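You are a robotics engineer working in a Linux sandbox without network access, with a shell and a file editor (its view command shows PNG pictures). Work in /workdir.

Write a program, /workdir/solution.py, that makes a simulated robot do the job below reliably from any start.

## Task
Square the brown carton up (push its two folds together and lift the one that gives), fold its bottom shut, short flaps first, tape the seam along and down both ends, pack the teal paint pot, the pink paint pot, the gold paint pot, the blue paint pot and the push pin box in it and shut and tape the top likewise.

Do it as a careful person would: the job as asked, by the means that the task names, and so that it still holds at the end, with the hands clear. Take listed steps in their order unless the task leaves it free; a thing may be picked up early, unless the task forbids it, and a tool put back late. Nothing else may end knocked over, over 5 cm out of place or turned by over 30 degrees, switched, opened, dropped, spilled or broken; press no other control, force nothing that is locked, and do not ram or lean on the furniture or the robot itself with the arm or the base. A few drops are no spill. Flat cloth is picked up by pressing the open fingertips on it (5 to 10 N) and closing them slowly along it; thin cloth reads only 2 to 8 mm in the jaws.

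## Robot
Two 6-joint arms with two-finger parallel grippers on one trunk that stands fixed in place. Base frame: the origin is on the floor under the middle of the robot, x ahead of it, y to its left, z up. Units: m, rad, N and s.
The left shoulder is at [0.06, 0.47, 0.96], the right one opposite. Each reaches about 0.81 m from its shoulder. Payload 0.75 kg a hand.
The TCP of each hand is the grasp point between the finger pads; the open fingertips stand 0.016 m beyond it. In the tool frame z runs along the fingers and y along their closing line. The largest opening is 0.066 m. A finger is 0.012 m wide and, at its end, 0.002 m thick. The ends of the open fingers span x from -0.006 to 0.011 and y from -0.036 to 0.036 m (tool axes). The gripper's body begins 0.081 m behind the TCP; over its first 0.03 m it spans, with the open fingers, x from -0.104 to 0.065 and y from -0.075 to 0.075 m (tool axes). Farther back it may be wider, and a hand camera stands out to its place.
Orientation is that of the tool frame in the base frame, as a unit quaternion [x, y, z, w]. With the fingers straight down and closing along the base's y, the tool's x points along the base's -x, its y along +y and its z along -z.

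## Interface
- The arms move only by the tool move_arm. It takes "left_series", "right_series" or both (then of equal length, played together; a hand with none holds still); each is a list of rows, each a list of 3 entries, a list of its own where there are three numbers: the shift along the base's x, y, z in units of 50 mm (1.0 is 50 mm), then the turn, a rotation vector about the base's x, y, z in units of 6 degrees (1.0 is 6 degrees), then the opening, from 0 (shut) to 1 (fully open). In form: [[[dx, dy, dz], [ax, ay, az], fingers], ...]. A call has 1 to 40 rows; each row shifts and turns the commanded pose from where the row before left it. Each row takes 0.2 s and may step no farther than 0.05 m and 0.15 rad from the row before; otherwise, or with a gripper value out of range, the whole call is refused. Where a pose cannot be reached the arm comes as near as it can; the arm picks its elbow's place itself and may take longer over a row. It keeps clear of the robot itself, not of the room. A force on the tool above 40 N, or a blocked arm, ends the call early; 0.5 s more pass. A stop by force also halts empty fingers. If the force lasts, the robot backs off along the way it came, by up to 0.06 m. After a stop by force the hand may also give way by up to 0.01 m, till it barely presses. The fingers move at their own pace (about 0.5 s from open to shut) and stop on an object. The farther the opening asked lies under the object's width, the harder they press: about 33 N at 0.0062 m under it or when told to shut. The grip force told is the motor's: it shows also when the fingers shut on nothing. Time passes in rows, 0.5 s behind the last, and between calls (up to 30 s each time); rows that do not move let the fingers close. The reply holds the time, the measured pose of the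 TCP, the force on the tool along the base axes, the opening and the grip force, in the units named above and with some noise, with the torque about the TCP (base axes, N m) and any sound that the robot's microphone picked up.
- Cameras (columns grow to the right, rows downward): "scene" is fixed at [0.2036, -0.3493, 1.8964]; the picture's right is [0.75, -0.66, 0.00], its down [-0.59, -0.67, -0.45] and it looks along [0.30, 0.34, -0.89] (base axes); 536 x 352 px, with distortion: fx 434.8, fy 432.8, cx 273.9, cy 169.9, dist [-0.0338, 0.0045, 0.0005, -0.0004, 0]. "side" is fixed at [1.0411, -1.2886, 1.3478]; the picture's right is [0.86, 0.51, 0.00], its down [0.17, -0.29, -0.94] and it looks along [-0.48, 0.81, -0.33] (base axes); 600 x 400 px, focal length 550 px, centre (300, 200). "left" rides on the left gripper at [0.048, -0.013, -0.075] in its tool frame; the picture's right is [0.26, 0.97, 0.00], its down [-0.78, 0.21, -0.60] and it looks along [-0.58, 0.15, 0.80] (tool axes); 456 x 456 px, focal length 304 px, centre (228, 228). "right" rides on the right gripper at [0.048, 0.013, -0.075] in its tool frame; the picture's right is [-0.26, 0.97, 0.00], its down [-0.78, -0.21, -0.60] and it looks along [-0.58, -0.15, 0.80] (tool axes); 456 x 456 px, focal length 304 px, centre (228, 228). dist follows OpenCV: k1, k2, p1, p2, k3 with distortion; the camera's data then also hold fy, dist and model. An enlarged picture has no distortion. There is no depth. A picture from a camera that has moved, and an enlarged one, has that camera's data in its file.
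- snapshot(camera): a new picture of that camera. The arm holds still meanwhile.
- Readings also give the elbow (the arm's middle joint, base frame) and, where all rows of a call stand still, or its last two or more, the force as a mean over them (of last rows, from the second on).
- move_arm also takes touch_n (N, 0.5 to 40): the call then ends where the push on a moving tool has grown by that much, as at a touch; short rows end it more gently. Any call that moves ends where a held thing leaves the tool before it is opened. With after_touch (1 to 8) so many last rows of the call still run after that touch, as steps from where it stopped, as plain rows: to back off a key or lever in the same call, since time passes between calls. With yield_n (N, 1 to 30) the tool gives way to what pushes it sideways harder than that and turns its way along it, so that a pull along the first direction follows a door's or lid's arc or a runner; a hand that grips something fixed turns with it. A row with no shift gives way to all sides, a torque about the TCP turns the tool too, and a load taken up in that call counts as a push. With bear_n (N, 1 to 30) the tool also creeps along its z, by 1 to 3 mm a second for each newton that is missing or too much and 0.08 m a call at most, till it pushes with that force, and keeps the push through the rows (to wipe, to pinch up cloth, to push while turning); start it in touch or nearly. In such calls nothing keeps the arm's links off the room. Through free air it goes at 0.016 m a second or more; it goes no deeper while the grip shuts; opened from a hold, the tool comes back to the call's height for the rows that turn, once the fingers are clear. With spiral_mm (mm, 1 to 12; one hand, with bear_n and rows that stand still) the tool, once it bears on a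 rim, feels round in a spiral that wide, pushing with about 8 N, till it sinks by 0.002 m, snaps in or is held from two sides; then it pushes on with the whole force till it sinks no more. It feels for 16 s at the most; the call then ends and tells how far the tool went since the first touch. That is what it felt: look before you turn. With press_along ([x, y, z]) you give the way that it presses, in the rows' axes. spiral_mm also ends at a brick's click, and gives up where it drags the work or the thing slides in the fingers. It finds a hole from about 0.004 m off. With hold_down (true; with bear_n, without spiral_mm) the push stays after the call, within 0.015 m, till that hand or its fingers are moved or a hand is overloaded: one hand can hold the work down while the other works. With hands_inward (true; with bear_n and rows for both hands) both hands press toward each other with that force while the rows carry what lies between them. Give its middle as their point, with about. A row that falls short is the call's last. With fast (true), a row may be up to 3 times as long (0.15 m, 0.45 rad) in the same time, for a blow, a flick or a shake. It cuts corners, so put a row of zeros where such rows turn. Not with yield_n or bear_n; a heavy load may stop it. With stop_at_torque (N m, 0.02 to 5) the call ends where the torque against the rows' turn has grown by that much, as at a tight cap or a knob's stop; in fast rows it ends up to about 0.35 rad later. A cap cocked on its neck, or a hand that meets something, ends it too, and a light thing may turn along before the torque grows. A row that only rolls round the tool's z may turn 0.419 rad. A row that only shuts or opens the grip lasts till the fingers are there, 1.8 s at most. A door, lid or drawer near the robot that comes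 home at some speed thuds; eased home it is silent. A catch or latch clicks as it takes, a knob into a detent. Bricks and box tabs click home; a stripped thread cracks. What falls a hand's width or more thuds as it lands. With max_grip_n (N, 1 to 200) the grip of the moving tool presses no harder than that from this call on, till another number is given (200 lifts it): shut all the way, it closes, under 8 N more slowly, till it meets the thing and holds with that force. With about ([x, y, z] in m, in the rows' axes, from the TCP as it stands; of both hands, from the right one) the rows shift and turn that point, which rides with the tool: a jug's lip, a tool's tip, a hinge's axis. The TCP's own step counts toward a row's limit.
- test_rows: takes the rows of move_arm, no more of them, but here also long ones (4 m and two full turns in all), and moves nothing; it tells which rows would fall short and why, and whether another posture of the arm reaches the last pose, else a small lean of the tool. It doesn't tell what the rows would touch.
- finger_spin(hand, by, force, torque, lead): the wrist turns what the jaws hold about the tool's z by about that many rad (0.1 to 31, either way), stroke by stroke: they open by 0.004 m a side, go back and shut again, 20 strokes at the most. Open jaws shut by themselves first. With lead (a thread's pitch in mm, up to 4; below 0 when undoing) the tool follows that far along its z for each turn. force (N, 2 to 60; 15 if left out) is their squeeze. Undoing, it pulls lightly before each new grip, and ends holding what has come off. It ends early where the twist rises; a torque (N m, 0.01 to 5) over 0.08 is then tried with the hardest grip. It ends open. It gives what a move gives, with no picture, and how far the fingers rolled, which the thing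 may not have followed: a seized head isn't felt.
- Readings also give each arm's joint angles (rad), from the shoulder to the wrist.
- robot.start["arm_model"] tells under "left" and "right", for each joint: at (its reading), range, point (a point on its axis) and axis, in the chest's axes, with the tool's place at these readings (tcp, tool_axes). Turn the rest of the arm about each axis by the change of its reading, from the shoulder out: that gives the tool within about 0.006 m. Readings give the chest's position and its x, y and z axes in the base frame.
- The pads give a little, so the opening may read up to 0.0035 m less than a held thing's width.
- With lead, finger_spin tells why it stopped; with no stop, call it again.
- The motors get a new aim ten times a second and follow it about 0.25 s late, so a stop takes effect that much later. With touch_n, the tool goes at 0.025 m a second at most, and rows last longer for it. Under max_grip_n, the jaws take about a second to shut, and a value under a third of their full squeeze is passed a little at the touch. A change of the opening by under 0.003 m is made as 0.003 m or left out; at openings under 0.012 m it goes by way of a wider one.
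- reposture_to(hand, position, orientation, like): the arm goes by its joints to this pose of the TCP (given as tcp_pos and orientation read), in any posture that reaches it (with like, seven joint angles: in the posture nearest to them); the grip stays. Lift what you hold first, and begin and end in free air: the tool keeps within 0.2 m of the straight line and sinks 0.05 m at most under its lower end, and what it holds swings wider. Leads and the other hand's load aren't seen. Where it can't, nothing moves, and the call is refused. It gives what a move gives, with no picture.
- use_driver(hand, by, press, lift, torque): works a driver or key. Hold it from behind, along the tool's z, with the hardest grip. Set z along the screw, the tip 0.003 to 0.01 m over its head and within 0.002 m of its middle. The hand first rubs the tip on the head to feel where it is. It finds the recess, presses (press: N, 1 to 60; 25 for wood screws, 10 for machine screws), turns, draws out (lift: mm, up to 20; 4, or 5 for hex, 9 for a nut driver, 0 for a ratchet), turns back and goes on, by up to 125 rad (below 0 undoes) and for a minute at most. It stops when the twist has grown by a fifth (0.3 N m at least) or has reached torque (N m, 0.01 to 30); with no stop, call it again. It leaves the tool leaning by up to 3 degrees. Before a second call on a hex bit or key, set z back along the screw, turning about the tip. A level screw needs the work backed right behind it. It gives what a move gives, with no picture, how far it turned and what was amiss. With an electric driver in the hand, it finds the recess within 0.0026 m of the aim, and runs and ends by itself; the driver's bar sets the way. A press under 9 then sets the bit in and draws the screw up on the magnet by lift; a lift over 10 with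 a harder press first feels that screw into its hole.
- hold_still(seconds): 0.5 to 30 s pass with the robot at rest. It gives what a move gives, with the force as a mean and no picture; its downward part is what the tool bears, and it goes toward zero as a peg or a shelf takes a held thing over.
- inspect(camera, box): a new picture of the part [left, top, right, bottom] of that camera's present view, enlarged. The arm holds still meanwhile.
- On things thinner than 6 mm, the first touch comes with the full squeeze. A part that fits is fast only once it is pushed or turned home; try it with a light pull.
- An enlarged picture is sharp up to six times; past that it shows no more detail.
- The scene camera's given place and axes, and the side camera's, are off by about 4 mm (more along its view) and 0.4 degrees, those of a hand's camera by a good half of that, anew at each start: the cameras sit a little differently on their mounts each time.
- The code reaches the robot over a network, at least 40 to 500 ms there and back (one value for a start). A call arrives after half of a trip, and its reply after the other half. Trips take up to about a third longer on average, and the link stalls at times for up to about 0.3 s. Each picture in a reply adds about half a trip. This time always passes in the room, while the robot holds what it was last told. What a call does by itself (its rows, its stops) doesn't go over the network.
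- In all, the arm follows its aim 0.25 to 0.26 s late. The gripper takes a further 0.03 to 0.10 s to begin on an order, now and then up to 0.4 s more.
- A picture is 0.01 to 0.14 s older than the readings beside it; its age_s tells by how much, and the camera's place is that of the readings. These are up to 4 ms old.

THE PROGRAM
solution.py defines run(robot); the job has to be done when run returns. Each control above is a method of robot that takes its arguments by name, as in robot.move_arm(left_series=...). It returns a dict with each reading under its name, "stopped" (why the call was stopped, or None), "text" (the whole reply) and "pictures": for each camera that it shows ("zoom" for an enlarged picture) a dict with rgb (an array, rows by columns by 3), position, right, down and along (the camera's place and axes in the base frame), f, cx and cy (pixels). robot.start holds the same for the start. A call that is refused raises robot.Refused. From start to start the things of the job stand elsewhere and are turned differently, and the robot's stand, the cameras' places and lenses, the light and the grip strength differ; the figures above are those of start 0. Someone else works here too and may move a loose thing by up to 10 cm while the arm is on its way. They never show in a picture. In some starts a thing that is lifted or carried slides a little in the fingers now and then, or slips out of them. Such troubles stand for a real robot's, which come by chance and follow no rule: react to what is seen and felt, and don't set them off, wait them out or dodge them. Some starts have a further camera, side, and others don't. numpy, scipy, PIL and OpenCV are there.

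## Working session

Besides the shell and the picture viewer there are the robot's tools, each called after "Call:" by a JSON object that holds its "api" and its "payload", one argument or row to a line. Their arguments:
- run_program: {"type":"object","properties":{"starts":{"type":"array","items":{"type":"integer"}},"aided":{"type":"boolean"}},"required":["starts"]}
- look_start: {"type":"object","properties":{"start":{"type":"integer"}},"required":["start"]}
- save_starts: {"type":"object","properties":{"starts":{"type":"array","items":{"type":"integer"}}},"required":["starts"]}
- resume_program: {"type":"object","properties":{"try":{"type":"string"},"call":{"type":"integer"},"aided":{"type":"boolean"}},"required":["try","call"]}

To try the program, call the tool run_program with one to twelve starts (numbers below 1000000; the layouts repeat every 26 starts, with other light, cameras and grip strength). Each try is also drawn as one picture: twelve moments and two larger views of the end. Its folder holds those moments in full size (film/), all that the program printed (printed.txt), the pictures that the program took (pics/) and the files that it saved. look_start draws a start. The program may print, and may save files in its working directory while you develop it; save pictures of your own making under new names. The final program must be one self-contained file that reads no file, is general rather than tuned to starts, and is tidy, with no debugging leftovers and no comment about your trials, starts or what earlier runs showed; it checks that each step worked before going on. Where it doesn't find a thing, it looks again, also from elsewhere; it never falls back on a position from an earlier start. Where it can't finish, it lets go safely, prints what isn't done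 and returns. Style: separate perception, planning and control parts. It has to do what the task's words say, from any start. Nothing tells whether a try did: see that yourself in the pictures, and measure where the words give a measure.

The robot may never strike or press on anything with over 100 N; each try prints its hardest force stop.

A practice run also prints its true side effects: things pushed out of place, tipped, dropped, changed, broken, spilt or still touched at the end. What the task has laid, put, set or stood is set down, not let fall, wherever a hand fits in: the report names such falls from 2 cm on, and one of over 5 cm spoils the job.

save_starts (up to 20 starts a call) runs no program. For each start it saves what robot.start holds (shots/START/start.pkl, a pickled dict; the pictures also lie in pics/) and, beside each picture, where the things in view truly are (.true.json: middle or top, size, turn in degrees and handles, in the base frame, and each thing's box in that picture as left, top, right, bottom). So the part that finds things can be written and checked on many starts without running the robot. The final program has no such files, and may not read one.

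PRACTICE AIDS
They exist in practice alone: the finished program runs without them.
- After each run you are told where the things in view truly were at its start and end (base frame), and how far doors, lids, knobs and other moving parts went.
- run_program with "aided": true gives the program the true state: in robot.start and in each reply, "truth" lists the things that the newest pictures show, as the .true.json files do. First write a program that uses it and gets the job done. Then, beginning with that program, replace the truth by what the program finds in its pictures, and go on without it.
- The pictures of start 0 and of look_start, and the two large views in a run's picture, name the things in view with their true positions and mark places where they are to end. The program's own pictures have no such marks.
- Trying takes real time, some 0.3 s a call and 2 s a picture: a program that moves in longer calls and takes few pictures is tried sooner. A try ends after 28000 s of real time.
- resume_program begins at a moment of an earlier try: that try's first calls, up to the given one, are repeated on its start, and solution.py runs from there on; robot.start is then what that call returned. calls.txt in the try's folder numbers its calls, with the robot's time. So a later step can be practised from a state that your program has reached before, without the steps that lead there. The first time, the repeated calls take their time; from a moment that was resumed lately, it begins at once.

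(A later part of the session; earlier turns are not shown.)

```bash
cd /workdir; cat src/h_worker.py src/d_finding.py
```

```text
# ======================================================================================
# Control: getting about, and keeping track of things
# ======================================================================================

TURNS = {CARTON: degrees(-60, 61, 5), GUN: degrees(-180, 180, 10), LEAFLET: degrees(-12, 13, 3), PINS: degrees(-90, 90, 12)}
TABLE_MIDDLE, TABLE_REACH = (0.53, 0.0), (0.31, 0.68)


class Worker:
    """Moves the arms clear of what is known, and keeps that knowledge up to date."""

    def __init__(self, robot):
        self.rig, self.world = Rig(robot), World()
        self.left, self.right = self.arms = self.rig.left, self.rig.right

    @property
    def carton(self):
        return self.world[CARTON]

    def around(self, *without):
        """The boxes of all that stands about, which leaves out what the hands hold."""
        return self.world.boxes(*without, *(arm.held for arm in self.arms))

    def hiding(self, name):
        """The boxes that may hide a thing in a view: those of all others, in the hands too."""
        held = [Thing(arm.held, arm.pose @ arm.hold) for arm in self.arms if arm.held not in (None, name)]
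        return self.around(name) + [box for thing in held for box in thing.boxes()]

    def room(self, arm, opening=None, touching=(), without=(), beside=None):
        """What an arm has to keep clear of; `beside` are the balls of the other arm, unless that is to be left out."""
        return Room(arm.linkage, max(arm.opening, arm.width) if opening is None else opening,
                    self.around(*without), beside, arm.load, touching)

    def plan(self, arm, ways, opening=None, touching=(), without=(), beside=None, least=0.003, rolls=EITHER_ROLL):
        """The best of some ways for an arm."""
        way = best_way(self.room(arm, opening, touching, without, beside), ways, arm.goal, least, rolls)
        if way is None:
            raise NoWay(f"the {arm.hand} hand has no way to go")
        return way

    def plan_both(self, ways, openings, touching=(), without=(), rolls=EITHER_ROLL):
        """The best ways for the two arms to follow together; `ways(hand)` gives those to choose from."""
        rooms = [self.room(arm, opening, touching, without) for arm, opening in zip(self.arms, np.broadcast_to(openings, 2))]
        pair = best_pair(rooms, [ways(hand) for hand in HANDS], [arm.goal for arm in self.arms], rolls=rolls)
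        if pair is None:
            raise NoWay("the two hands have no ways to go together")
        return dict(zip(self.arms, pair))

    def travel(self, arm, goal, opening=None):
        """Takes an arm through free air to joint readings or to a pose."""
        goal = arm.linkage.joints([goal])[0] if isinstance(goal, Pose) else goal
        if not joint_margin(goal) > -0.035:
            raise NoWay(f"the {arm.hand} arm does not reach that far")
        if opening is not None:
            arm.opening = opening
        way = Route(self.room(arm, beside=self.rig.other(arm).balls), arm.goal, goal).find()
        track = [a + (b - a) * (1 - math.cos(t)) / 2 for a, b in zip(way, way[1:])
                 for t in np.linspace(0, np.pi, int(np.abs((b - a) * (1.3, 1.3, 1.3, 1, 1, 0.8)).max() / 0.08) + 4)[1:]]
        arm.bias = np.zeros(6)
        self.rig.play({arm: track}, {arm: NO_PUSH})

    def reach(self, poses, openings):
        """Takes one or both arms to poses, in such an order that neither is in the other's way."""
        order = list(poses)
        if len(order) == 2:
            there = {arm: arm.linkage.balls(arm.linkage.joints([poses[arm]])[0], openings[arm]) for arm in order}
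            gaps = {arm: ball_gap(there[arm], self.rig.other(arm).balls) for arm in order}
            order.sort(key=gaps.get, reverse=True)
            if gaps[order[0]] < min(0.025, ball_gap(*there.values()) - 0.008):
                self.park(order[1])
        for arm in order:
            self.travel(arm, poses[arm], openings[arm])

    def park(self, *arms):
        for arm in arms or self.arms:
            goal = arm.linkage.joints([Pose((0.3, math.copysign(0.62, SHOULDER[arm.hand][1]), 1.05), tool_axes(-UP, EY))])[0]
            if np.abs(goal - arm.goal).max() > 0.05:
                self.travel(arm, goal)

    def glance(self, arm, point, distance=0.3, lean=0.4, axis=-UP, seed=0):
        """A view of a point from the nearest fit place of a hand's camera, or None."""
        q = viewpoints(self.room(arm, FULL_OPENING, beside=self.rig.other(arm).balls), arm.mount, point, distance, 300, lean, axis, seed)
        if not len(q):
            return None
        self.travel(arm, q[Route.span(q, arm.goal).argmin()], FULL_OPENING)
        return self.rig.hand_view(arm)

    def spot(self, view, name, middle=TABLE_MIDDLE, reach=TABLE_REACH):
        """Looks for a thing, lying as it was delivered, in a view. Gives whether it was found."""
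        thing, match = locate(view, as_delivered(name, self.world.table), middle, reach, TURNS.get(name, (0,)))
        if match > (0.5 if name in (CARTON, LEAFLET) + POTS else 0.35):
            thing, fit = measure([view], thing, self.around(name), thing.slips(0.008, 0.08))
            if fit.share > 0.45 or name == LEAFLET:
                self.world.put(thing)
                return True
        return False

    def search(self, name):
        """Finds a thing with the scene camera, or else with the hands' cameras from above several parts of the table."""
        if self.spot(self.rig.scene_view(), name):
            return
        side = self.world[name].pose.p[1] if name in self.world.things else -1 if name in (GUN,) + POTS[2:] else 1
        places = [vec(x, y, self.world.table) for x in (0.42, 0.62) for y in (-0.45, -0.18, 0.18, 0.45)]
        for place in sorted(places, key=lambda p: abs(p[1] - np.clip(side, -0.45, 0.45))):
            arm = self.left if place[1] > 0 else self.right
            view = self.glance(arm, place, 0.42, 0.25)
            if view is not None and self.spot(view, name, place[:2], (0.25, 0.25)):
                return
        raise Trouble(f"the {name} cannot be found")

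    def survey(self):
        """Finds the carton, learns the arms' and cameras' errors on it, then finds everything else."""
        self.spot(self.rig.scene_view(), LEAFLET, (0.68, 0), (0.14, 0.3))
        self.rig.anchor()
        self.park()
        self.rig.gains.clear()
        for attempt in range(3):
            self.search(CARTON)
            if self.learn_errors(attempt):
                break
        else:
            raise Trouble("the cameras do not agree on the carton's place")
        view = self.rig.scene_view()
        self.spot(view, LEAFLET, (0.68, 0), (0.14, 0.3))
        for name in [name for name in ITEMS + (GUN,) if not self.spot(view, name)]:
            self.search(name)

    def learn_errors(self, seed):
        carton, shots = self.world[CARTON], []
        for arm in self.arms:
            room = self.room(arm)
            places = viewpoints(room, arm.mount, carton.pose.p, 0.375, 600, seed=seed)
            places = places[room.balls(places)[0][..., 2].min(1) > self.world.table + 0.11]
            for q in spread_out(places, 5, arm.goal):
                self.travel(arm, q)
                shots.append((self.rig.hand_view(arm), arm.hand, arm.q, arm.mount))
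            self.park(arm)
        (carton, table, scene_error, linkages), fit = calibrate(carton, self.world.table, self.rig.scene_view(carton.pose.p, 0.3), shots)
        print(f"calibrated: {fit.share:.0%} of {fit.seen} edge points agree")
        if fit.share < 0.75:
            return False
        self.world.table, self.rig.scene_error = table, scene_error
        self.world.put(carton)
        for arm in self.arms:
            arm.linkage = linkages[arm.hand]
        return True

    def recognise(self, views, guesses, reach, corner=0.0, flaps=None):
        """Fits a thing to views, as the best of some guesses, else sought within a reach of them. Gives whether it was found."""
        name, found = guesses[0].name, None
        bar = 0.6 if name == CARTON else 0.5
        for seeking in (False, True):
            if seeking:
                turns = degrees(-40, 41, 10) if name not in POTS else (0,)
                guesses = [max((locate(view, guess, guess.pose.p[:2], (reach, reach), turns) for view in views), key=lambda match: match[1])[0]
                           for guess in guesses]
            fits = [measure(views, guess, self.hiding(name), guess.slips(0.008, 0.08), corner, flaps) for guess in guesses]
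            thing, fit = max(fits, key=lambda fitted: fitted[1].share * (fitted[1].seen > 12))
            if fit.share > bar and fit.seen > 12:
                found, bar = self.world.put(thing), fit.share + 0.15
            if bar > 0.85:
                break
        return found is not None

    def glimpse(self, name, *arms, corner=0.0, flaps=None, or_else=()):
        """Measures a thing anew with some hands' cameras from where they are. Gives whether it was found.

        `corner` and `flaps` tell how far these may have changed on the carton; `or_else` are other states it may be in.
        """
        views = [self.rig.hand_view(arm) for arm in arms]
        if name == CARTON or not arms:
            views.append(self.rig.scene_view(self.world[name].pose.p, 0.3 if arms else 0.4))
        return self.recognise(views, [self.world[name], *or_else], 0.14, corner, flaps)

    def look_again(self, name, *arms, **loose):
        """Like glimpse, but if the thing is not found so, those hands get out of the way and it is sought."""
        if not self.glimpse(name, *arms, **loose):
            self.park(*arms)
            if not self.glimpse(name, **loose):
                if name == CARTON:
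                    raise Trouble("the carton is not as it should be")
                self.search(name)
        return self.world[name]

    def upper_flaps(self, walls):
        return [self.carton.flaps[wall, self.carton.upper_end] for wall in walls]

    def read_flaps(self, view, walls):
        """Finds the angles of some upper flaps, however they may stand."""
        for flap in ((wall, self.carton.upper_end) for wall in walls):
            guesses = [self.carton.changed(flaps={flap: angle}) for angle in (self.carton.flaps[flap], *np.radians((-20, 0, 25, 47, 68, 90)))]
            fits = [measure([view], guess, self.hiding(CARTON), guess.slips(0.002, 0.02), flaps={flap: 0.15}) for guess in guesses]
            self.world.put(max(fits, key=lambda fitted: 3 * fitted[1].matched - fitted[1].seen)[0])

    def take_stock(self):
        """Finds out in which state a mishap has left the carton, and how its upper flaps stand."""
        carton, (x, y, _), table = self.carton, self.carton.pose.p, self.world.table
        if abs(carton.pose.R[2, 2]) < 0.5:
            states = [carton.changed(corner=corner) for corner in np.radians((2, 32))] + [standing_carton(*STAND_PLACE, table, HUNG_CORNER)]
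        elif carton.flaps["front", BOTTOM] < rad(20):
            states = [carton.changed(corner=corner) for corner in np.radians((35, 60, 88))]
        else:
            states = [upright_carton(x, y, PACK_PLACE[2], table)] * (carton.upper_end == BOTTOM)
        self.park()
        self.recognise([self.rig.scene_view(carton.pose.p, 0.4)], [carton] + states, 0.14, 0.1)
        if abs(self.carton.pose.R[2, 2]) > 0.5:
            view = self.rig.scene_view(self.carton.pose.p, 0.22)
            self.read_flaps(view, LONG_WALLS * 2)
            if max(self.upper_flaps(LONG_WALLS)) > COVERING:
                self.world.put(self.carton.changed(flaps={(wall, self.carton.upper_end): rad(88) for wall in SHORT_WALLS}))
            else:
                self.read_flaps(view, SHORT_WALLS)
        self.look_again(CARTON, corner=0.03)

    def look_round(self):
        """Notes which of the small things on the table have been moved."""
        view = self.rig.scene_view()
        for name in [name for name in ITEMS + (GUN,) if name not in self.world.packed]:
            if not self.recognise([view], [self.world[name]], 0.14) and bare_table(view, self.world[name].pose.p[None])[0]:
                self.search(name)

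    def look_inside(self, arm, name):
        """Measures a thing in the carton from straight above."""
        for seed in range(3):
            view = self.glance(arm, self.carton.floor.p, 0.3 + 0.03 * seed, 0.08, seed=seed)
            if view is not None and self.recognise([view], [self.world[name]], 0.1):
                return
        raise Trouble(f"the {name} cannot be seen in the carton")

    def approach(self, name, plan, openings, **loose):
        """Brings hands to the beginnings of their ways to a thing, and gives the rest of these ways.

        `plan()` gives a way for each arm from what is known; it is asked again after a look from close by.
        """
        ways, steady = plan(), False
        for _ in range(5):
            self.reach({arm: way[0] for arm, way in ways.items()}, dict(zip(ways, np.broadcast_to(openings, 2).tolist())))
            if not steady:
                before = self.world[name].pose
                steady = np.abs(before.gap_to(self.look_again(name, *ways, **loose).pose) * (1, 1, 1, 0, 0, 0.1)).max() < 0.004
                ways = plan()
            if all(Route.span(arm.goal, arm.linkage.joints(way[:1])[0]) < 0.12 for arm, way in ways.items()):
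                self.rig.follow({arm: way[:1] for arm, way in ways.items()})
                self.rig.settle(*ways)
                return {arm: way[1:] for arm, way in ways.items()}
        raise Trouble(f"the {name} does not keep its place")


# ======================================================================================
# Perception: finding and measuring things
# ======================================================================================

def level_grid(low, high, z, cell):
    x, y = np.meshgrid(*(np.arange(a, b + cell / 2, cell) for a, b in zip(low, high)), indexing="ij")
    return np.stack([x, y, np.full_like(x, z)], -1)


def white_balance(view):
    """The gains that give the table top its true colour in a camera's pictures, if this one shows enough of it."""
    points = level_grid((0.3, -0.5), (0.7, 0.5), USUAL_TABLE, 0.01)
    rgb = view.colours_at(view.project(points)[0])
    hue, saturation, brightness = np.moveaxis(cv2.cvtColor(rgb, cv2.COLOR_RGB2HSV), -1, 0)
    bluish = view.shows(points) & (np.abs(hue - 210) < 40) & (saturation > 0.04) & (saturation < 0.55) & (brightness > 0.25)
    return TABLE_RGB / np.median(rgb[bluish], 0) if bluish.sum() > 60 else None


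def best_match(view, thing, middle, reach, angles):
    """The thing, slid to within reach (x, y) of a middle and turned by one of the angles, that best matches a picture.

    Also gives how well the poorest of its colours matches, from 0 to 1.
    """
    thing = thing.slid(*(middle - thing.pose.p[:2]), 0)
    boxes = Boxes(thing.boxes())
    z = np.mean([box.pose.p[2] + np.abs(box.pose.R[2]) @ box.half / 2 for box in boxes.list if box.colour])
    size = (np.linalg.norm(boxes.p - thing.pose.p, axis=1) + np.linalg.norm(boxes.half, axis=1)).max()
    cell = max(0.003, size / 45)
    edge = cell * math.ceil(size / cell + 6)
    patch, field = (level_grid(middle - half, middle + half, z, cell) for half in (edge, edge + reach))
    rgb = view.colours_at(view.project(field)[0])
    likes = {colour: likeness(rgb, colour) for colour in {box.colour for box in boxes.list} - {None}}
    trials = []
    for angle in angles:
        boxes = Boxes(thing.slid(0, 0, angle).boxes())
        hits = boxes.pierced(view.pose.p, patch)
        anything = np.isfinite(hits.min(-1))
        matches = []
        for colour, like in likes.items():
            inside = anything & np.array([box.colour == colour for box in boxes.list])[hits.argmin(-1)]
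            rim = (cv2.dilate(np.uint8(inside), np.ones((9, 9), np.uint8)) > 0) & ~anything
            stencil = np.float32(inside / max(inside.sum(), 1) - rim / max(rim.sum(), 1))
            matches.append(cv2.matchTemplate(like, stencil, cv2.TM_CCORR))
        total = sum(matches)
        at = np.unravel_index(total.argmax(), total.shape)
        trials.append((total[at], thing.slid(*(cell * vec(*at) - reach), angle), min(float(match[at]) for match in matches)))
    return max(trials, key=lambda trial: trial[0])[1:]


def locate(view, thing, middle, reach, angles):
    """Like best_match; the search is repeated close by, as a thing's look depends on its place."""
    thing, _ = best_match(view, thing, vec(*middle), vec(*reach), angles)
    thing, _ = best_match(view, thing, thing.pose.p[:2], vec(0.06, 0.06), vec(*angles) - angles[len(angles) // 2])
    return best_match(view, thing, thing.pose.p[:2], vec(0.02, 0.02), (0, -0.04, 0.04)[:len(angles)])


def measure(views, thing, around, slips, corner=0.0, flaps=None):
    """Fits a thing to pictures. The last three tell how far its pose, its corner and some of its flaps may be off.

    Gives the thing and its Fit. The boxes `around` may hide parts of it.
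    """
    flaps = flaps or {}
    plain = [Box(box.name, box.pose, box.half, None, box.drum) for box in around]
    parts = [np.ones(len(slips)), [corner] * (corner > 0), list(flaps.values())] + [[view.wobble] * 3 * (view.wobble > 0) for view in views]

    def varied(x):
        shares, bend, folds, *turns = np.split(x, np.cumsum([len(part) for part in parts])[:-1])
        pose = thing.pose.moved(shares @ slips)
        cameras = [view.pose.turned(by) if len(by) else view.pose for view, by in zip(views, turns)]
        if thing.name != CARTON:
            return thing.changed(pose), cameras
        return thing.changed(pose, thing.corner + bend.sum(), {flap: thing.flaps[flap] + by for flap, by in zip(flaps, folds)}), cameras

    def model(x):
        moved, cameras = varied(x)
        return Boxes(moved.boxes() + plain), cameras

    spread = np.concatenate(parts)
    fit = Fit(views, model, np.zeros(len(spread)), spread)
    return varied(fit.x)[0], fit


def bare_table(view, spots):
    """Which of some spots have table top all round them."""
    points = spots[:, None] + level_grid((-0.04, -0.04), (0.04, 0.04), 0, 0.01).reshape(-1, 3)
    like = likeness(view.colours_at(view.project(points)[0]), "table")
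    return (like * view.shows(points)).mean(1) > 0.75


def tape_shown(view, points, across):
    """Which of some points on the carton have tape on both sides: it is redder than the card farther out, or gleams."""
    row = points[:, None] + np.outer(np.add.outer((-0.01, 0.01, -0.045, 0.045), (-0.004, 0, 0.004)), across)
    rgb = view.colours_at(view.project(row)[0]).reshape(-1, 4, 3, 3).mean(2)
    redness, brightness = rgb[..., 0] - rgb[..., 1], rgb.max(-1)
    redder = redness[:, :2] > redness[:, 2:].mean(1, keepdims=True) * 1.25
    gleams = brightness[:, :2] > brightness[:, 2:].max(1, keepdims=True) * 1.15
    return view.shows(row).all(1) & (redder | gleams).all(1)


def calibrate(carton, table, scene, shots):
    """Fits the flat carton, the table's height and the errors of the scene camera and of both arms to pictures.

    Each shot is a hand's view with that hand, its joint readings and the camera's pose in the tool frame.
    """
    front = carton.wall_frame("front")

    def parts(x):
        return flat_carton(*x[:4]), x[3], x[4:10], {"left": Linkage("left", x[10:25]), "right": Linkage("right", x[25:40])}

    def model(x):
        flat, _, scene_error, linkages = parts(x)
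        cameras = [linkages[hand].pose(q) @ mount.moved(linkages[hand].camera_error) for _, hand, q, mount in shots]
        return Boxes(flat.boxes()), [scene.pose.moved(scene_error)] + cameras

    fit = Fit([scene] + [shot[0] for shot in shots], model, np.r_[front.p[:2], front.yaw, table, np.zeros(36)],
              np.r_[0.012, 0.012, 0.03, 0.01, [0.004] * 3, [0.007] * 3, Linkage.DOUBT, Linkage.DOUBT], rounds=11)
    return parts(fit.x), fit
```

```bash
cd /workdir; cat src/c_vision.py src/b_things.py; cat tools/gunfit.py | head -80
```

```text
# ======================================================================================
# Perception: pictures, and fitting models to their edges
# ======================================================================================

TABLE_RGB = vec(0.505, 0.563, 0.636)
DARK = 0.13                         # darker pixels tell nothing
COLOURS = {  # hue, how far it may stray, least and most saturation, least brightness
    "card": (33, 14, 0.24, 0.85, 0.10), "tape": (29, 12, 0.53, 1.0, 0.15), "red": (2, 12, 0.40, 1.0, 0.18),
    "hub": (3, 12, 0.42, 1.0, 0.18), "teal": (183, 16, 0.45, 1.0, 0.25), "pink": (330, 20, 0.33, 1.0, 0.30),
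    "gold": (47, 13, 0.50, 1.0, 0.35), "blue": (214, 14, 0.47, 1.0, 0.25), "purple": (275, 38, 0.14, 1.0, 0.12),
    "table": (213, 25, 0.11, 0.42, 0.15), "print": (35, 30, 0.0, 0.9, 0.15), "paper": (0, 200, -1, 0.11, 0.3)}


def likeness(rgb, colour):
    """How much pixels (RGB, 0 to 1) look like a named colour, from 0 to 1."""
    hue, stray, palest, deepest, darkest = COLOURS[colour]
    hsv = cv2.cvtColor(np.float32(rgb).reshape(-1, 1, 3), cv2.COLOR_RGB2HSV).reshape(rgb.shape)
    off = np.abs((hsv[..., 0] - hue + 180) % 360 - 180)
    margins = ((stray - off) / 6, (hsv[..., 1] - palest) / 0.08, (deepest - hsv[..., 1]) / 0.08 + (deepest == 1),
               (hsv[..., 2] - darkest) / 0.05)
    like = np.clip(np.minimum.reduce(margins) + 0.5, 0, 1)
    return np.maximum(like, likeness(rgb, "paper")) if colour == "print" else like


class View:
    """A picture with its camera (x right, y down, z ahead), and the balls of the robot that hide parts of it.

    `wobble` tells how far the camera may be turned from the pose that is given.
    """

    def __init__(self, picture, pose, hiding=(np.zeros((0, 3)), np.zeros(0)), gain=1.0, wobble=0.0):
        self.rgb = cv2.GaussianBlur(np.float32(picture["rgb"] / 255 * gain), (0, 0), 0.8)
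        self.pose, self.hiding, self.wobble = pose, hiding, wobble
        self.focal, self.centre = picture["f"], vec(picture["cx"], picture["cy"]) - 0.5
        self.size = vec(*self.rgb.shape[1::-1])

    def project(self, points, pose=None):
        """Pixel places and depths."""
        local = (pose or self.pose).inverse()(points)
        return self.centre + self.focal * local[..., :2] / np.maximum(local[..., 2:], 1e-4), local[..., 2]

    def rays(self, pixels, pose=None):
        flat = (np.asarray(pixels, float) - self.centre) / self.focal
        return np.concatenate([flat, np.ones_like(flat[..., :1])], -1) @ (pose or self.pose).R.T

    def at_height(self, pixels, z):
        rays = self.rays(pixels)
        return self.pose.p + rays * (z - self.pose.p[2]) / rays[..., 2:]

    def colours_at(self, pixels):
        grid = np.float32(pixels).reshape(-1, pixels.shape[-2], 2)
        return cv2.remap(self.rgb, grid, None, cv2.INTER_LINEAR).reshape(pixels.shape[:-1] + (3,))

    def shows(self, points, pose=None, border=3):
        """Which points lie in the picture and are not hidden by the robot."""
        pixels, depth = self.project(points, pose)
        seen = (depth > 0.02) & np.all((pixels > border) & (pixels < self.size - 1 - border), -1)
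        way, balls = self.rays(pixels) * depth[..., None], self.hiding[0] - self.pose.p
        length = np.linalg.norm(way, axis=-1, keepdims=True)
        along = (way / length) @ balls.T
        aside = (balls ** 2).sum(-1) - along ** 2
        return seen & ~np.any((along > 0) & (along < length) & (aside < self.hiding[1] ** 2), -1)


def prism_edges(corners):
    """The edges of a prism of half height 1 over a polygon: their ends and the normals of the faces beside them."""
    following = np.roll(corners, -1, 0)
    sides = np.c_[following[:, 1] - corners[:, 1], corners[:, 0] - following[:, 0], np.zeros(len(corners))]
    edges = []
    for a, b, side, before in zip(corners, following, sides, np.roll(sides, 1, 0)):
        edges += [((*a, z), (*b, z), side, UP * z) for z in (-1, 1)] + [((*a, -1), (*a, 1), side, before)]
    return np.array(edges, float).transpose(1, 0, 2)


CUBOID_EDGES = prism_edges(np.array([(1, 1), (-1, 1), (-1, -1), (1, -1)]))
DRUM_EDGES = prism_edges(np.array([(math.cos(a), math.sin(a)) for a in np.arange(32) * np.pi / 16]))


class Outline:
    """Points on the visible outlines of coloured boxes, each with the way out of its box in the picture."""

    def __init__(self, view, camera, boxes, spacing=9.0):
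        found = [self.of_box(view, camera, box, spacing) + (i,) for i, box in enumerate(boxes.list) if box.colour]
        local, along = (np.vstack([f[k] for f in found]) for k in (0, 1))
        index = np.concatenate([np.full(len(f[0]), f[2]) for f in found])
        points = np.einsum("nij,nj->ni", boxes.R[index], local) + boxes.p[index]
        outward = np.cross(along, points - camera.p)
        outward *= np.sign(np.einsum("ni,ni->n", outward, points - boxes.p[index]))[:, None]
        normal = (outward @ camera.R)[:, :2]
        normal /= np.linalg.norm(normal, axis=1, keepdims=True) + 1e-12
        pixels, depth = view.project(points, camera)
        hidden = boxes.pierced(camera.p, points)
        hidden[np.arange(len(index)), index] = np.inf
        keep = view.shows(points, camera) & ((1 - hidden.min(1)) * depth < 0.001)
        beyond = boxes.pierced(camera.p, camera.p + view.rays(pixels + 2.5 * normal, camera) * depth[:, None])
        behind, step = beyond.argmin(1), (beyond.min(1) - 1) * depth
        colours = np.array([box.colour or "" for box in boxes.list])
        inner = np.isfinite(step) & (colours[behind] == colours[index])
        faces = np.einsum("bij,bj->bi", boxes.R, np.eye(3)[boxes.half.argmin(1)])
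        flush = np.abs(np.einsum("ni,ni->n", faces[behind], faces[index])) > 0.9
        keep &= ~(inner & flush & (step < 0.012))
        keep &= view.colours_at(pixels + 3 * normal).max(-1) > DARK
        self.local, self.index, self.normal, self.inner = local[keep], index[keep], normal[keep], inner[keep]
        self.pixels, self.depth, self.colour = pixels[keep], depth[keep], colours[index[keep]]

    @staticmethod
    def of_box(view, camera, box, spacing):
        a, b, one, other = DRUM_EDGES if box.drum else CUBOID_EDGES
        eye = box.pose.inverse()(camera.p) / box.half
        rim = (((eye - a) * one).sum(1) > 0) != (((eye - a) * other).sum(1) > 0)
        a, b = a[rim] * box.half, b[rim] * box.half
        step = max(spacing * np.linalg.norm(box.pose.p - camera.p) / view.focal, 0.003)
        counts = np.maximum(np.round(np.linalg.norm(b - a, axis=1) / step).astype(int), int(box.drum))
        edge = np.repeat(np.arange(len(a)), counts)
        share = (np.arange(len(edge)) - np.repeat(np.cumsum(counts) - counts, counts) + 0.5) / counts[edge]
        return a[edge] + (b - a)[edge] * share[:, None], (b - a)[edge] @ box.pose.R.T

    def points(self, boxes):
        return np.einsum("nij,nj->ni", boxes.R[self.index], self.local) + boxes.p[self.index]

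    def search(self, view, reach):
        """The likeliest edge within `reach` pixels of each point: how far outward it lies, and how clear it is."""
        offsets = np.arange(-math.ceil(reach.max()) - 4, math.ceil(reach.max()) + 5)
        along = self.normal[:, ::-1] * (-1, 1)
        line = self.pixels[:, None] + offsets[:, None] * self.normal[:, None]
        profile = sum(view.colours_at(line + k * along[:, None]) for k in (-2, 0, 2)) / 3
        like = np.zeros(profile.shape[:2])
        for colour in set(self.colour):
            like[self.colour == colour] = likeness(profile[self.colour == colour], colour)
        change = np.linalg.norm(profile[:, 2:] - profile[:, :-2], axis=-1)[:, 2:-2]
        inside, outside = like[:, :-6], like[:, 6:]
        brightness = profile.max(-1)
        fits = np.where(self.inner[:, None], inside * outside, inside * (1 - outside) * (brightness[:, 6:] > DARK))
        clear = fits * np.minimum(change / (0.25 * brightness[:, 3:-3] + 0.02), 1 + change)
        offsets = offsets[3:-3]
        inside_picture = np.all((line[:, 3:-3] > 3) & (line[:, 3:-3] < view.size - 4), -1)
        peak = (change[:, 1:-1] >= change[:, :-2]) & (change[:, 1:-1] > change[:, 2:]) & inside_picture[:, 1:-1]
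        near = np.exp(-(offsets[1:-1] / reach[:, None]) ** 2) * (np.abs(offsets[1:-1]) <= reach[:, None])
        score = peak * clear[:, 1:-1] * near
        rows, best = np.arange(len(score)), score.argmax(1) + 1
        low, top, high = (change[rows, best + k] for k in (-1, 0, 1))
        shift = np.clip(0.5 * (high - low) / (2 * top - low - high + 1e-9), -0.5, 0.5)
        return offsets[best] + shift, np.minimum(clear[rows, best], 1) * (score.max(1) > 0.05)


class Fit:
    """The numbers of a model that make its outline lie on the edges in some views.

    `model(x)` gives the boxes and the pose of each view's camera; `spread` tells how far each number may be off.
    """

    def __init__(self, views, model, guess, spread, rounds=7):
        guess, spread = np.array(guess, float), np.array(spread, float)
        self.x, doubt = guess.copy(), np.diag(spread ** 2)
        for _ in range(rounds):
            slopes, offsets, clear, widths, grain, inner = self.measure(views, model, spread, doubt)
            self.seen = len(offsets)
            step = np.zeros(len(guess))
            for narrowing in (1.0, 0.6, 0.35, 0.2, 0.12, 0.0):
                scale = np.maximum(widths * narrowing, 0.8 * grain)
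                weight = clear * np.where(inner, 0.3, 1) / (1 + ((offsets - slopes @ step) / scale) ** 2) ** 2 / scale ** 2
                self.knowledge = slopes.T @ (slopes * weight[:, None]) / 6
                step = np.linalg.solve(self.knowledge + np.diag(spread ** -2.0),
                                       slopes.T @ (weight * offsets) / 6 + (guess - self.x) / spread ** 2)
            self.x += step
            self.doubt = np.linalg.inv(self.knowledge + np.diag(spread ** -2.0))
            doubt = doubt * 0.3 + self.doubt
        close = (np.abs(offsets - slopes @ step) < 2 * grain) & (clear > 0.15)
        self.matched = int(close.sum())
        self.share = float(close[~inner].sum() / max((~inner).sum(), 1))

    def measure(self, views, model, spread, doubt):
        boxes, cameras = model(self.x)
        nudged = [model(self.x + nudge) for nudge in np.diag(spread * 1e-3)]
        columns = [(np.zeros((0, len(spread))), *np.zeros((4, 0)), np.zeros(0, bool))]
        for k, view in enumerate(views):
            outline = Outline(view, cameras[k], boxes)
            if not len(outline.index):
                continue
            moved = np.array([view.project(outline.points(b), c[k])[0] - outline.pixels for b, c in nudged])
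            slopes = np.einsum("pni,ni->np", moved, outline.normal) / (spread * 1e-3)
            grain = np.clip(0.001 * view.focal / outline.depth, 1, 8)
            widths = np.clip(np.sqrt(np.einsum("np,pq,nq->n", slopes, doubt, slopes)), 1.5 * grain, 35)
            columns.append((slopes, *outline.search(view, 2 * widths + 1), widths, grain, outline.inner))
        return (np.concatenate(column) for column in zip(*columns))


# ======================================================================================
# The things of the job
# ======================================================================================

USUAL_TABLE = 0.74                  # a first guess of the table's height
BOARD = 0.0034                      # thickness of the card
HALF_LENGTH, HALF_WIDTH = 0.105, 0.075
LONG_HINGE, SHORT_HINGE = 0.048, 0.044
FLAP, SLOT = 0.076, 0.003
WALLS = ("front", "right", "back", "left")
LONG_WALLS, SHORT_WALLS = ("front", "back"), ("left", "right")
BOTTOM, TOP = 1, -1

POTS = ("teal paint pot", "pink paint pot", "gold paint pot", "blue paint pot")
PINS, GUN, LEAFLET, CARTON = "push pin box", "tape gun", "leaflet", "carton"
ITEMS = POTS + (PINS,)
GUN_MIDDLE, ROLLER, ROLLER_RADIUS = 0.029, vec(0.1415, -0.0505, 0), 0.012
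LEAN = Pose(R=turn_about(1, 0.49))


def drum(x, y, radius, low, high, colour=None):
    return Box.between(None, Pose(), (x - radius, y - radius, low), (x + radius, y + radius, high), colour, True)


def cuboid(low, high, colour=None, frame=Pose()):
    return Box.between(None, frame, low, high, colour)


SHAPES = {name: [drum(0, 0, 0.0255, 0.027, 0.0395, name.split()[0]), drum(0, 0, 0.024, 0, 0.027)] for name in POTS}
SHAPES[PINS] = [cuboid((-0.025, -0.0375, 0), (0.025, 0.0375, 0.034), "purple")]
SHAPES[GUN] = [cuboid((-0.1515, -0.030, -0.016), (-0.0226, -0.008, 0.016), "red"), cuboid((-0.04, -0.028, -0.025), (-0.023, -0.01, -0.016), "red"),
               drum(0.0373, 0.0102, 0.0525, -0.024, 0.024, "tape"), drum(0.0373, 0.0102, 0.034, 0.0238, 0.0252, "hub"),
               cuboid((0.02, -0.0003, -0.024), (0.102, 0.0003, 0.024), "tape", Pose.on_level(0.0839, 0.0344, 0, rad(-62.5))),
               drum(*ROLLER[:2], ROLLER_RADIUS, -0.024, 0.024, "tape"), cuboid((0.134, -0.05, -0.025), (0.152, -0.037, 0.0255)),
               cuboid((-0.04, -0.042, -GUN_MIDDLE), (0.14, 0.005, -0.025))]
SHAPES[LEAFLET] = [cuboid((0, -0.21, 0), (0.002, 0.21, 0.1), "print", LEAN),
                   cuboid((0, -0.21, 0.1), (0.002, 0.21, 0.304), None, LEAN),
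                   cuboid((0.004, -0.21, 0), (0.06, 0.21, 0.25), None, LEAN), cuboid((0.1, -0.21, 0), (0.193, 0.21, 0.17))]


def fits_in(name, opening):
    """Whether a gripper's opening is that at which it holds a thing."""
    return 0.016 < opening < 0.028 if name == GUN else 0.042 < opening < 0.056


class Thing:
    """A loose thing of one of the known shapes."""

    def __init__(self, name, pose):
        self.name, self.pose = name, pose

    def changed(self, pose):
        return Thing(self.name, pose)

    def slid(self, x, y, angle):
        return self.changed(self.pose.moved(vec(x, y, 0, 0, 0, angle)))

    def is_near(self, pose, distance, angle):
        gap = self.pose.gap_to(pose)
        return np.linalg.norm(gap[:2]) < distance and abs(gap[5]) < angle

    def slips(self, shift, angle):
        """The ways, as rows of six numbers, in which its pose may be off if it has slid and turned on the table."""
        return np.diag([shift, shift, 0, 0, 0, angle])[[0, 1] if self.name in POTS else [0, 1, 5]]

    def slips_in(self, tool, shift, swivel, rock=0.03):
        """The like for a thing between the fingers, which swivels about their closing line and rocks across it."""
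        shifts = [np.r_[axis * by, 0, 0, 0] for axis, by in zip(tool.R.T, (shift, shift / 2, shift))]
        return np.array(shifts + [np.r_[np.cross(axis, self.pose.p - tool.p), axis] * by for axis, by in zip(tool.R.T, (rock, swivel, rock))])

    def boxes(self):
        return [Box(self.name, self.pose @ part.pose, part.half, part.colour, part.drum) for part in SHAPES[self.name]]


class Carton(Thing):
    """Four walls and eight flaps. Its frame lies in its middle, x along the long walls, z from top to bottom.

    `corner` is the angle between the front and the left wall; a flap's angle is 0 in line with its wall
    and a right angle when shut. Flaps are named (wall, end), the end being BOTTOM or TOP.
    """

    def __init__(self, pose, corner, flaps=None):
        super().__init__(CARTON, pose)
        self.corner = corner
        self.flaps = dict(flaps or {(wall, end): 0.0 for wall in WALLS for end in (-1, 1)})

    def changed(self, pose=None, corner=None, flaps=None):
        """Lying, it keeps its front wall on the table when its corner changes."""
        pose, corner = pose or self.pose, self.corner if corner is None else corner
        if abs(pose.R[2, 2]) < 0.5:
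            pose = pose @ Pose((heading(corner) - heading(self.corner)) * HALF_WIDTH)
        return Carton(pose, corner, {**self.flaps, **(flaps or {})})

    @property
    def upper_end(self):
        return BOTTOM if self.pose.R[2, 2] > 0 else TOP

    @property
    def floor(self):
        """A level frame on the inner bottom flaps of the upright carton."""
        return Pose.on_level(*self.pose((0, 0, SHORT_HINGE - BOARD / 2)), self.pose.yaw)

    def holds(self, thing):
        return np.all(np.abs(self.pose.inverse()(thing.pose.p)[:2]) < (HALF_LENGTH - 0.01, HALF_WIDTH - 0.01))

    def wall_frame(self, wall):
        """In the middle of a wall's inner face: x along it, y inward, z toward the bottom."""
        slant = heading(self.corner)
        middle, yaw = {"front": (-slant * HALF_WIDTH, 0), "back": (slant * HALF_WIDTH, np.pi),
                           "right": (EX * HALF_LENGTH, self.corner),
                           "left": (-EX * HALF_LENGTH, self.corner + np.pi)}[wall]
        return self.pose @ Pose.on_level(*middle, yaw)

    def flap_frame(self, wall, end, angle=None):
        """In the middle of a flap's hinge: x along the hinge, y toward its inner face, `end` * z along the flap."""
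        angle = self.flaps[wall, end] if angle is None else angle
        hinge = LONG_HINGE if wall in LONG_WALLS else SHORT_HINGE
        return self.wall_frame(wall) @ Pose((0, -BOARD / 2, end * hinge), turn_about(0, -end * angle))

    def boxes(self):
        out = []
        for wall in WALLS:
            half, hinge = (HALF_LENGTH, LONG_HINGE) if wall in LONG_WALLS else (HALF_WIDTH, SHORT_HINGE)
            out.append(Box.between(wall, self.wall_frame(wall), (-half, -BOARD, -hinge), (half, 0, hinge), "card"))
            for end in (-1, 1):
                out.append(Box.between((wall, end), self.flap_frame(wall, end), (SLOT - half, -BOARD / 2, 0),
                                       (half - SLOT, BOARD / 2, end * FLAP), "card"))
        return out


def sprung_back(angle):
    """The angle that a crease keeps after it was bent so far."""
    return math.copysign(0.65 * max(abs(angle) - rad(11), 0), angle)


def flat_carton(x, y, yaw, table, corner=rad(2)):
    """The carton lying on its front wall, whose middle is at x, y; yaw is the way from its left to its right fold."""
    front = Pose.on_level(x, y, table + BOARD, yaw) @ Pose(R=turn_about(0, np.pi / 2))
    return Carton(front @ Pose(heading(corner) * HALF_WIDTH), corner)


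def as_delivered(name, table):
    """A thing in the state in which it awaits the robot, put at the origin."""
    if name == CARTON:
        return flat_carton(0, 0, rad(-90), table)
    return Thing(name, Pose((0, 0, table + GUN_MIDDLE * (name == GUN))))


def standing_carton(x, y, yaw, table, corner=np.pi / 2):
    """The carton standing bottom up on its open top flaps."""
    return Carton(Pose.on_level(x, y, table + LONG_HINGE + FLAP, yaw), corner)


def upright_carton(x, y, yaw, table):
    """The carton standing on its shut bottom."""
    pose = Pose.on_level(x, y, table + LONG_HINGE + BOARD / 2, yaw) @ Pose(R=turn_about(0, np.pi))
    return Carton(pose, np.pi / 2, {(wall, end): np.pi / 2 * (end == BOTTOM) for wall in WALLS for end in (BOTTOM, TOP)})
exec(open('/workdir/tools/gunset.py').read())
def dataset():
    if os.path.exists('/tmp/gunset.pkl'): return pickle.load(open('/tmp/gunset.pkl','rb'))
    D=[]
    for d in sorted(glob.glob('runs/138*')):
        run=d[5:]
        if not glob.glob(d+'/cp_bottom*'): continue
        for i,L in enumerate(looks(run)):
            if L['kind']>3 or ('65' in run and i>14) or (('53' in run or '59' in run) and i>9): continue
            V,tool=views(L); V.pop('right')
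            for v in V.values(): v.rgb=np.float16(v.rgb)
            D.append(dict(run=run[9:],call=L['call'],kind=L['kind'],V=V,tool=tool,true=L['true'],around=L['P'].job.around(GUN),frame=Seam(L['carton']).frame))
    pickle.dump(D,open('/tmp/gunset.pkl','wb')); return D
def score(est,kinds=(0,1,2,3),n=2,verbose=False):
    D=dataset(); t0=time.time(); rng=np.random.default_rng(1); E={k:[] for k in kinds}
    for L in D:
        if L['kind'] not in kinds: continue
        V={k:copy.copy(v) for k,v in L['V'].items()}
        for v in V.values(): v.rgb=np.float32(v.rgb)
        tool=L['tool']; true=tool@L['true']
        for i in range(n):
            p=tool@GUN_HOLD if L['kind']==0 and i==0 else true.turned(tool.R@(rng.normal(0,.03),rng.choice([-1,1])*rng.uniform(.05,.18),rng.normal(0,.03)),tool.p).shifted(rng.normal(0,.003,3))
            g,info=est(V,Thing(GUN,p),L['around'],tool)
            e=(L['frame'].inverse()(g.pose(ROLLER))-L['frame'].inverse()(true(ROLLER)))*1e3; E[L['kind']].append(e)
            if verbose and abs(e[1])>verbose: print('   ',L['run'],L['call'],L['kind'],e.round(),info)
    for k,e in E.items():
        e=np.array(e); print(k,len(e),'lat mean %.1f rms %.1f max %.0f >7: %d'%(e[:,1].mean(),np.sqrt((e[:,1]**2).mean()),np.abs(e[:,1]).max(),(np.abs(e[:,1])>7).sum()),'| x %.1f±%.1f z %.1f±%.1f'%(e[:,0].mean(),e[:,0].std(),e[:,2].mean(),e[:,2].std()))
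    print('  time',round(time.time()-t0))
def multi(sw=(0,.12,-.12,.24,-.24),pri=(.007,.08,.06),cams=('left','zoom'),wob=None,key=lambda f:f.matched,again=0):
    def est(V,g,A,tool):
        vs=[V[c] for c in cams if c in V] or [V['zoom']]
        if wob and 'left' in V: V['left'].wobble=wob
        G=[g.changed(g.pose.turned(tool.R[:,1]*s,tool.p)) for s in sw]
        t,f=max((measure(vs,x,A,x.slips_in(tool,*pri)) for x in G),key=lambda r:key(r[1]))
        for _ in range(again): t,f=measure(vs,t,A,t.slips_in(tool,*pri))
        return t,f'{f.share:.2f} {f.matched}/{f.seen}'
    return est
```

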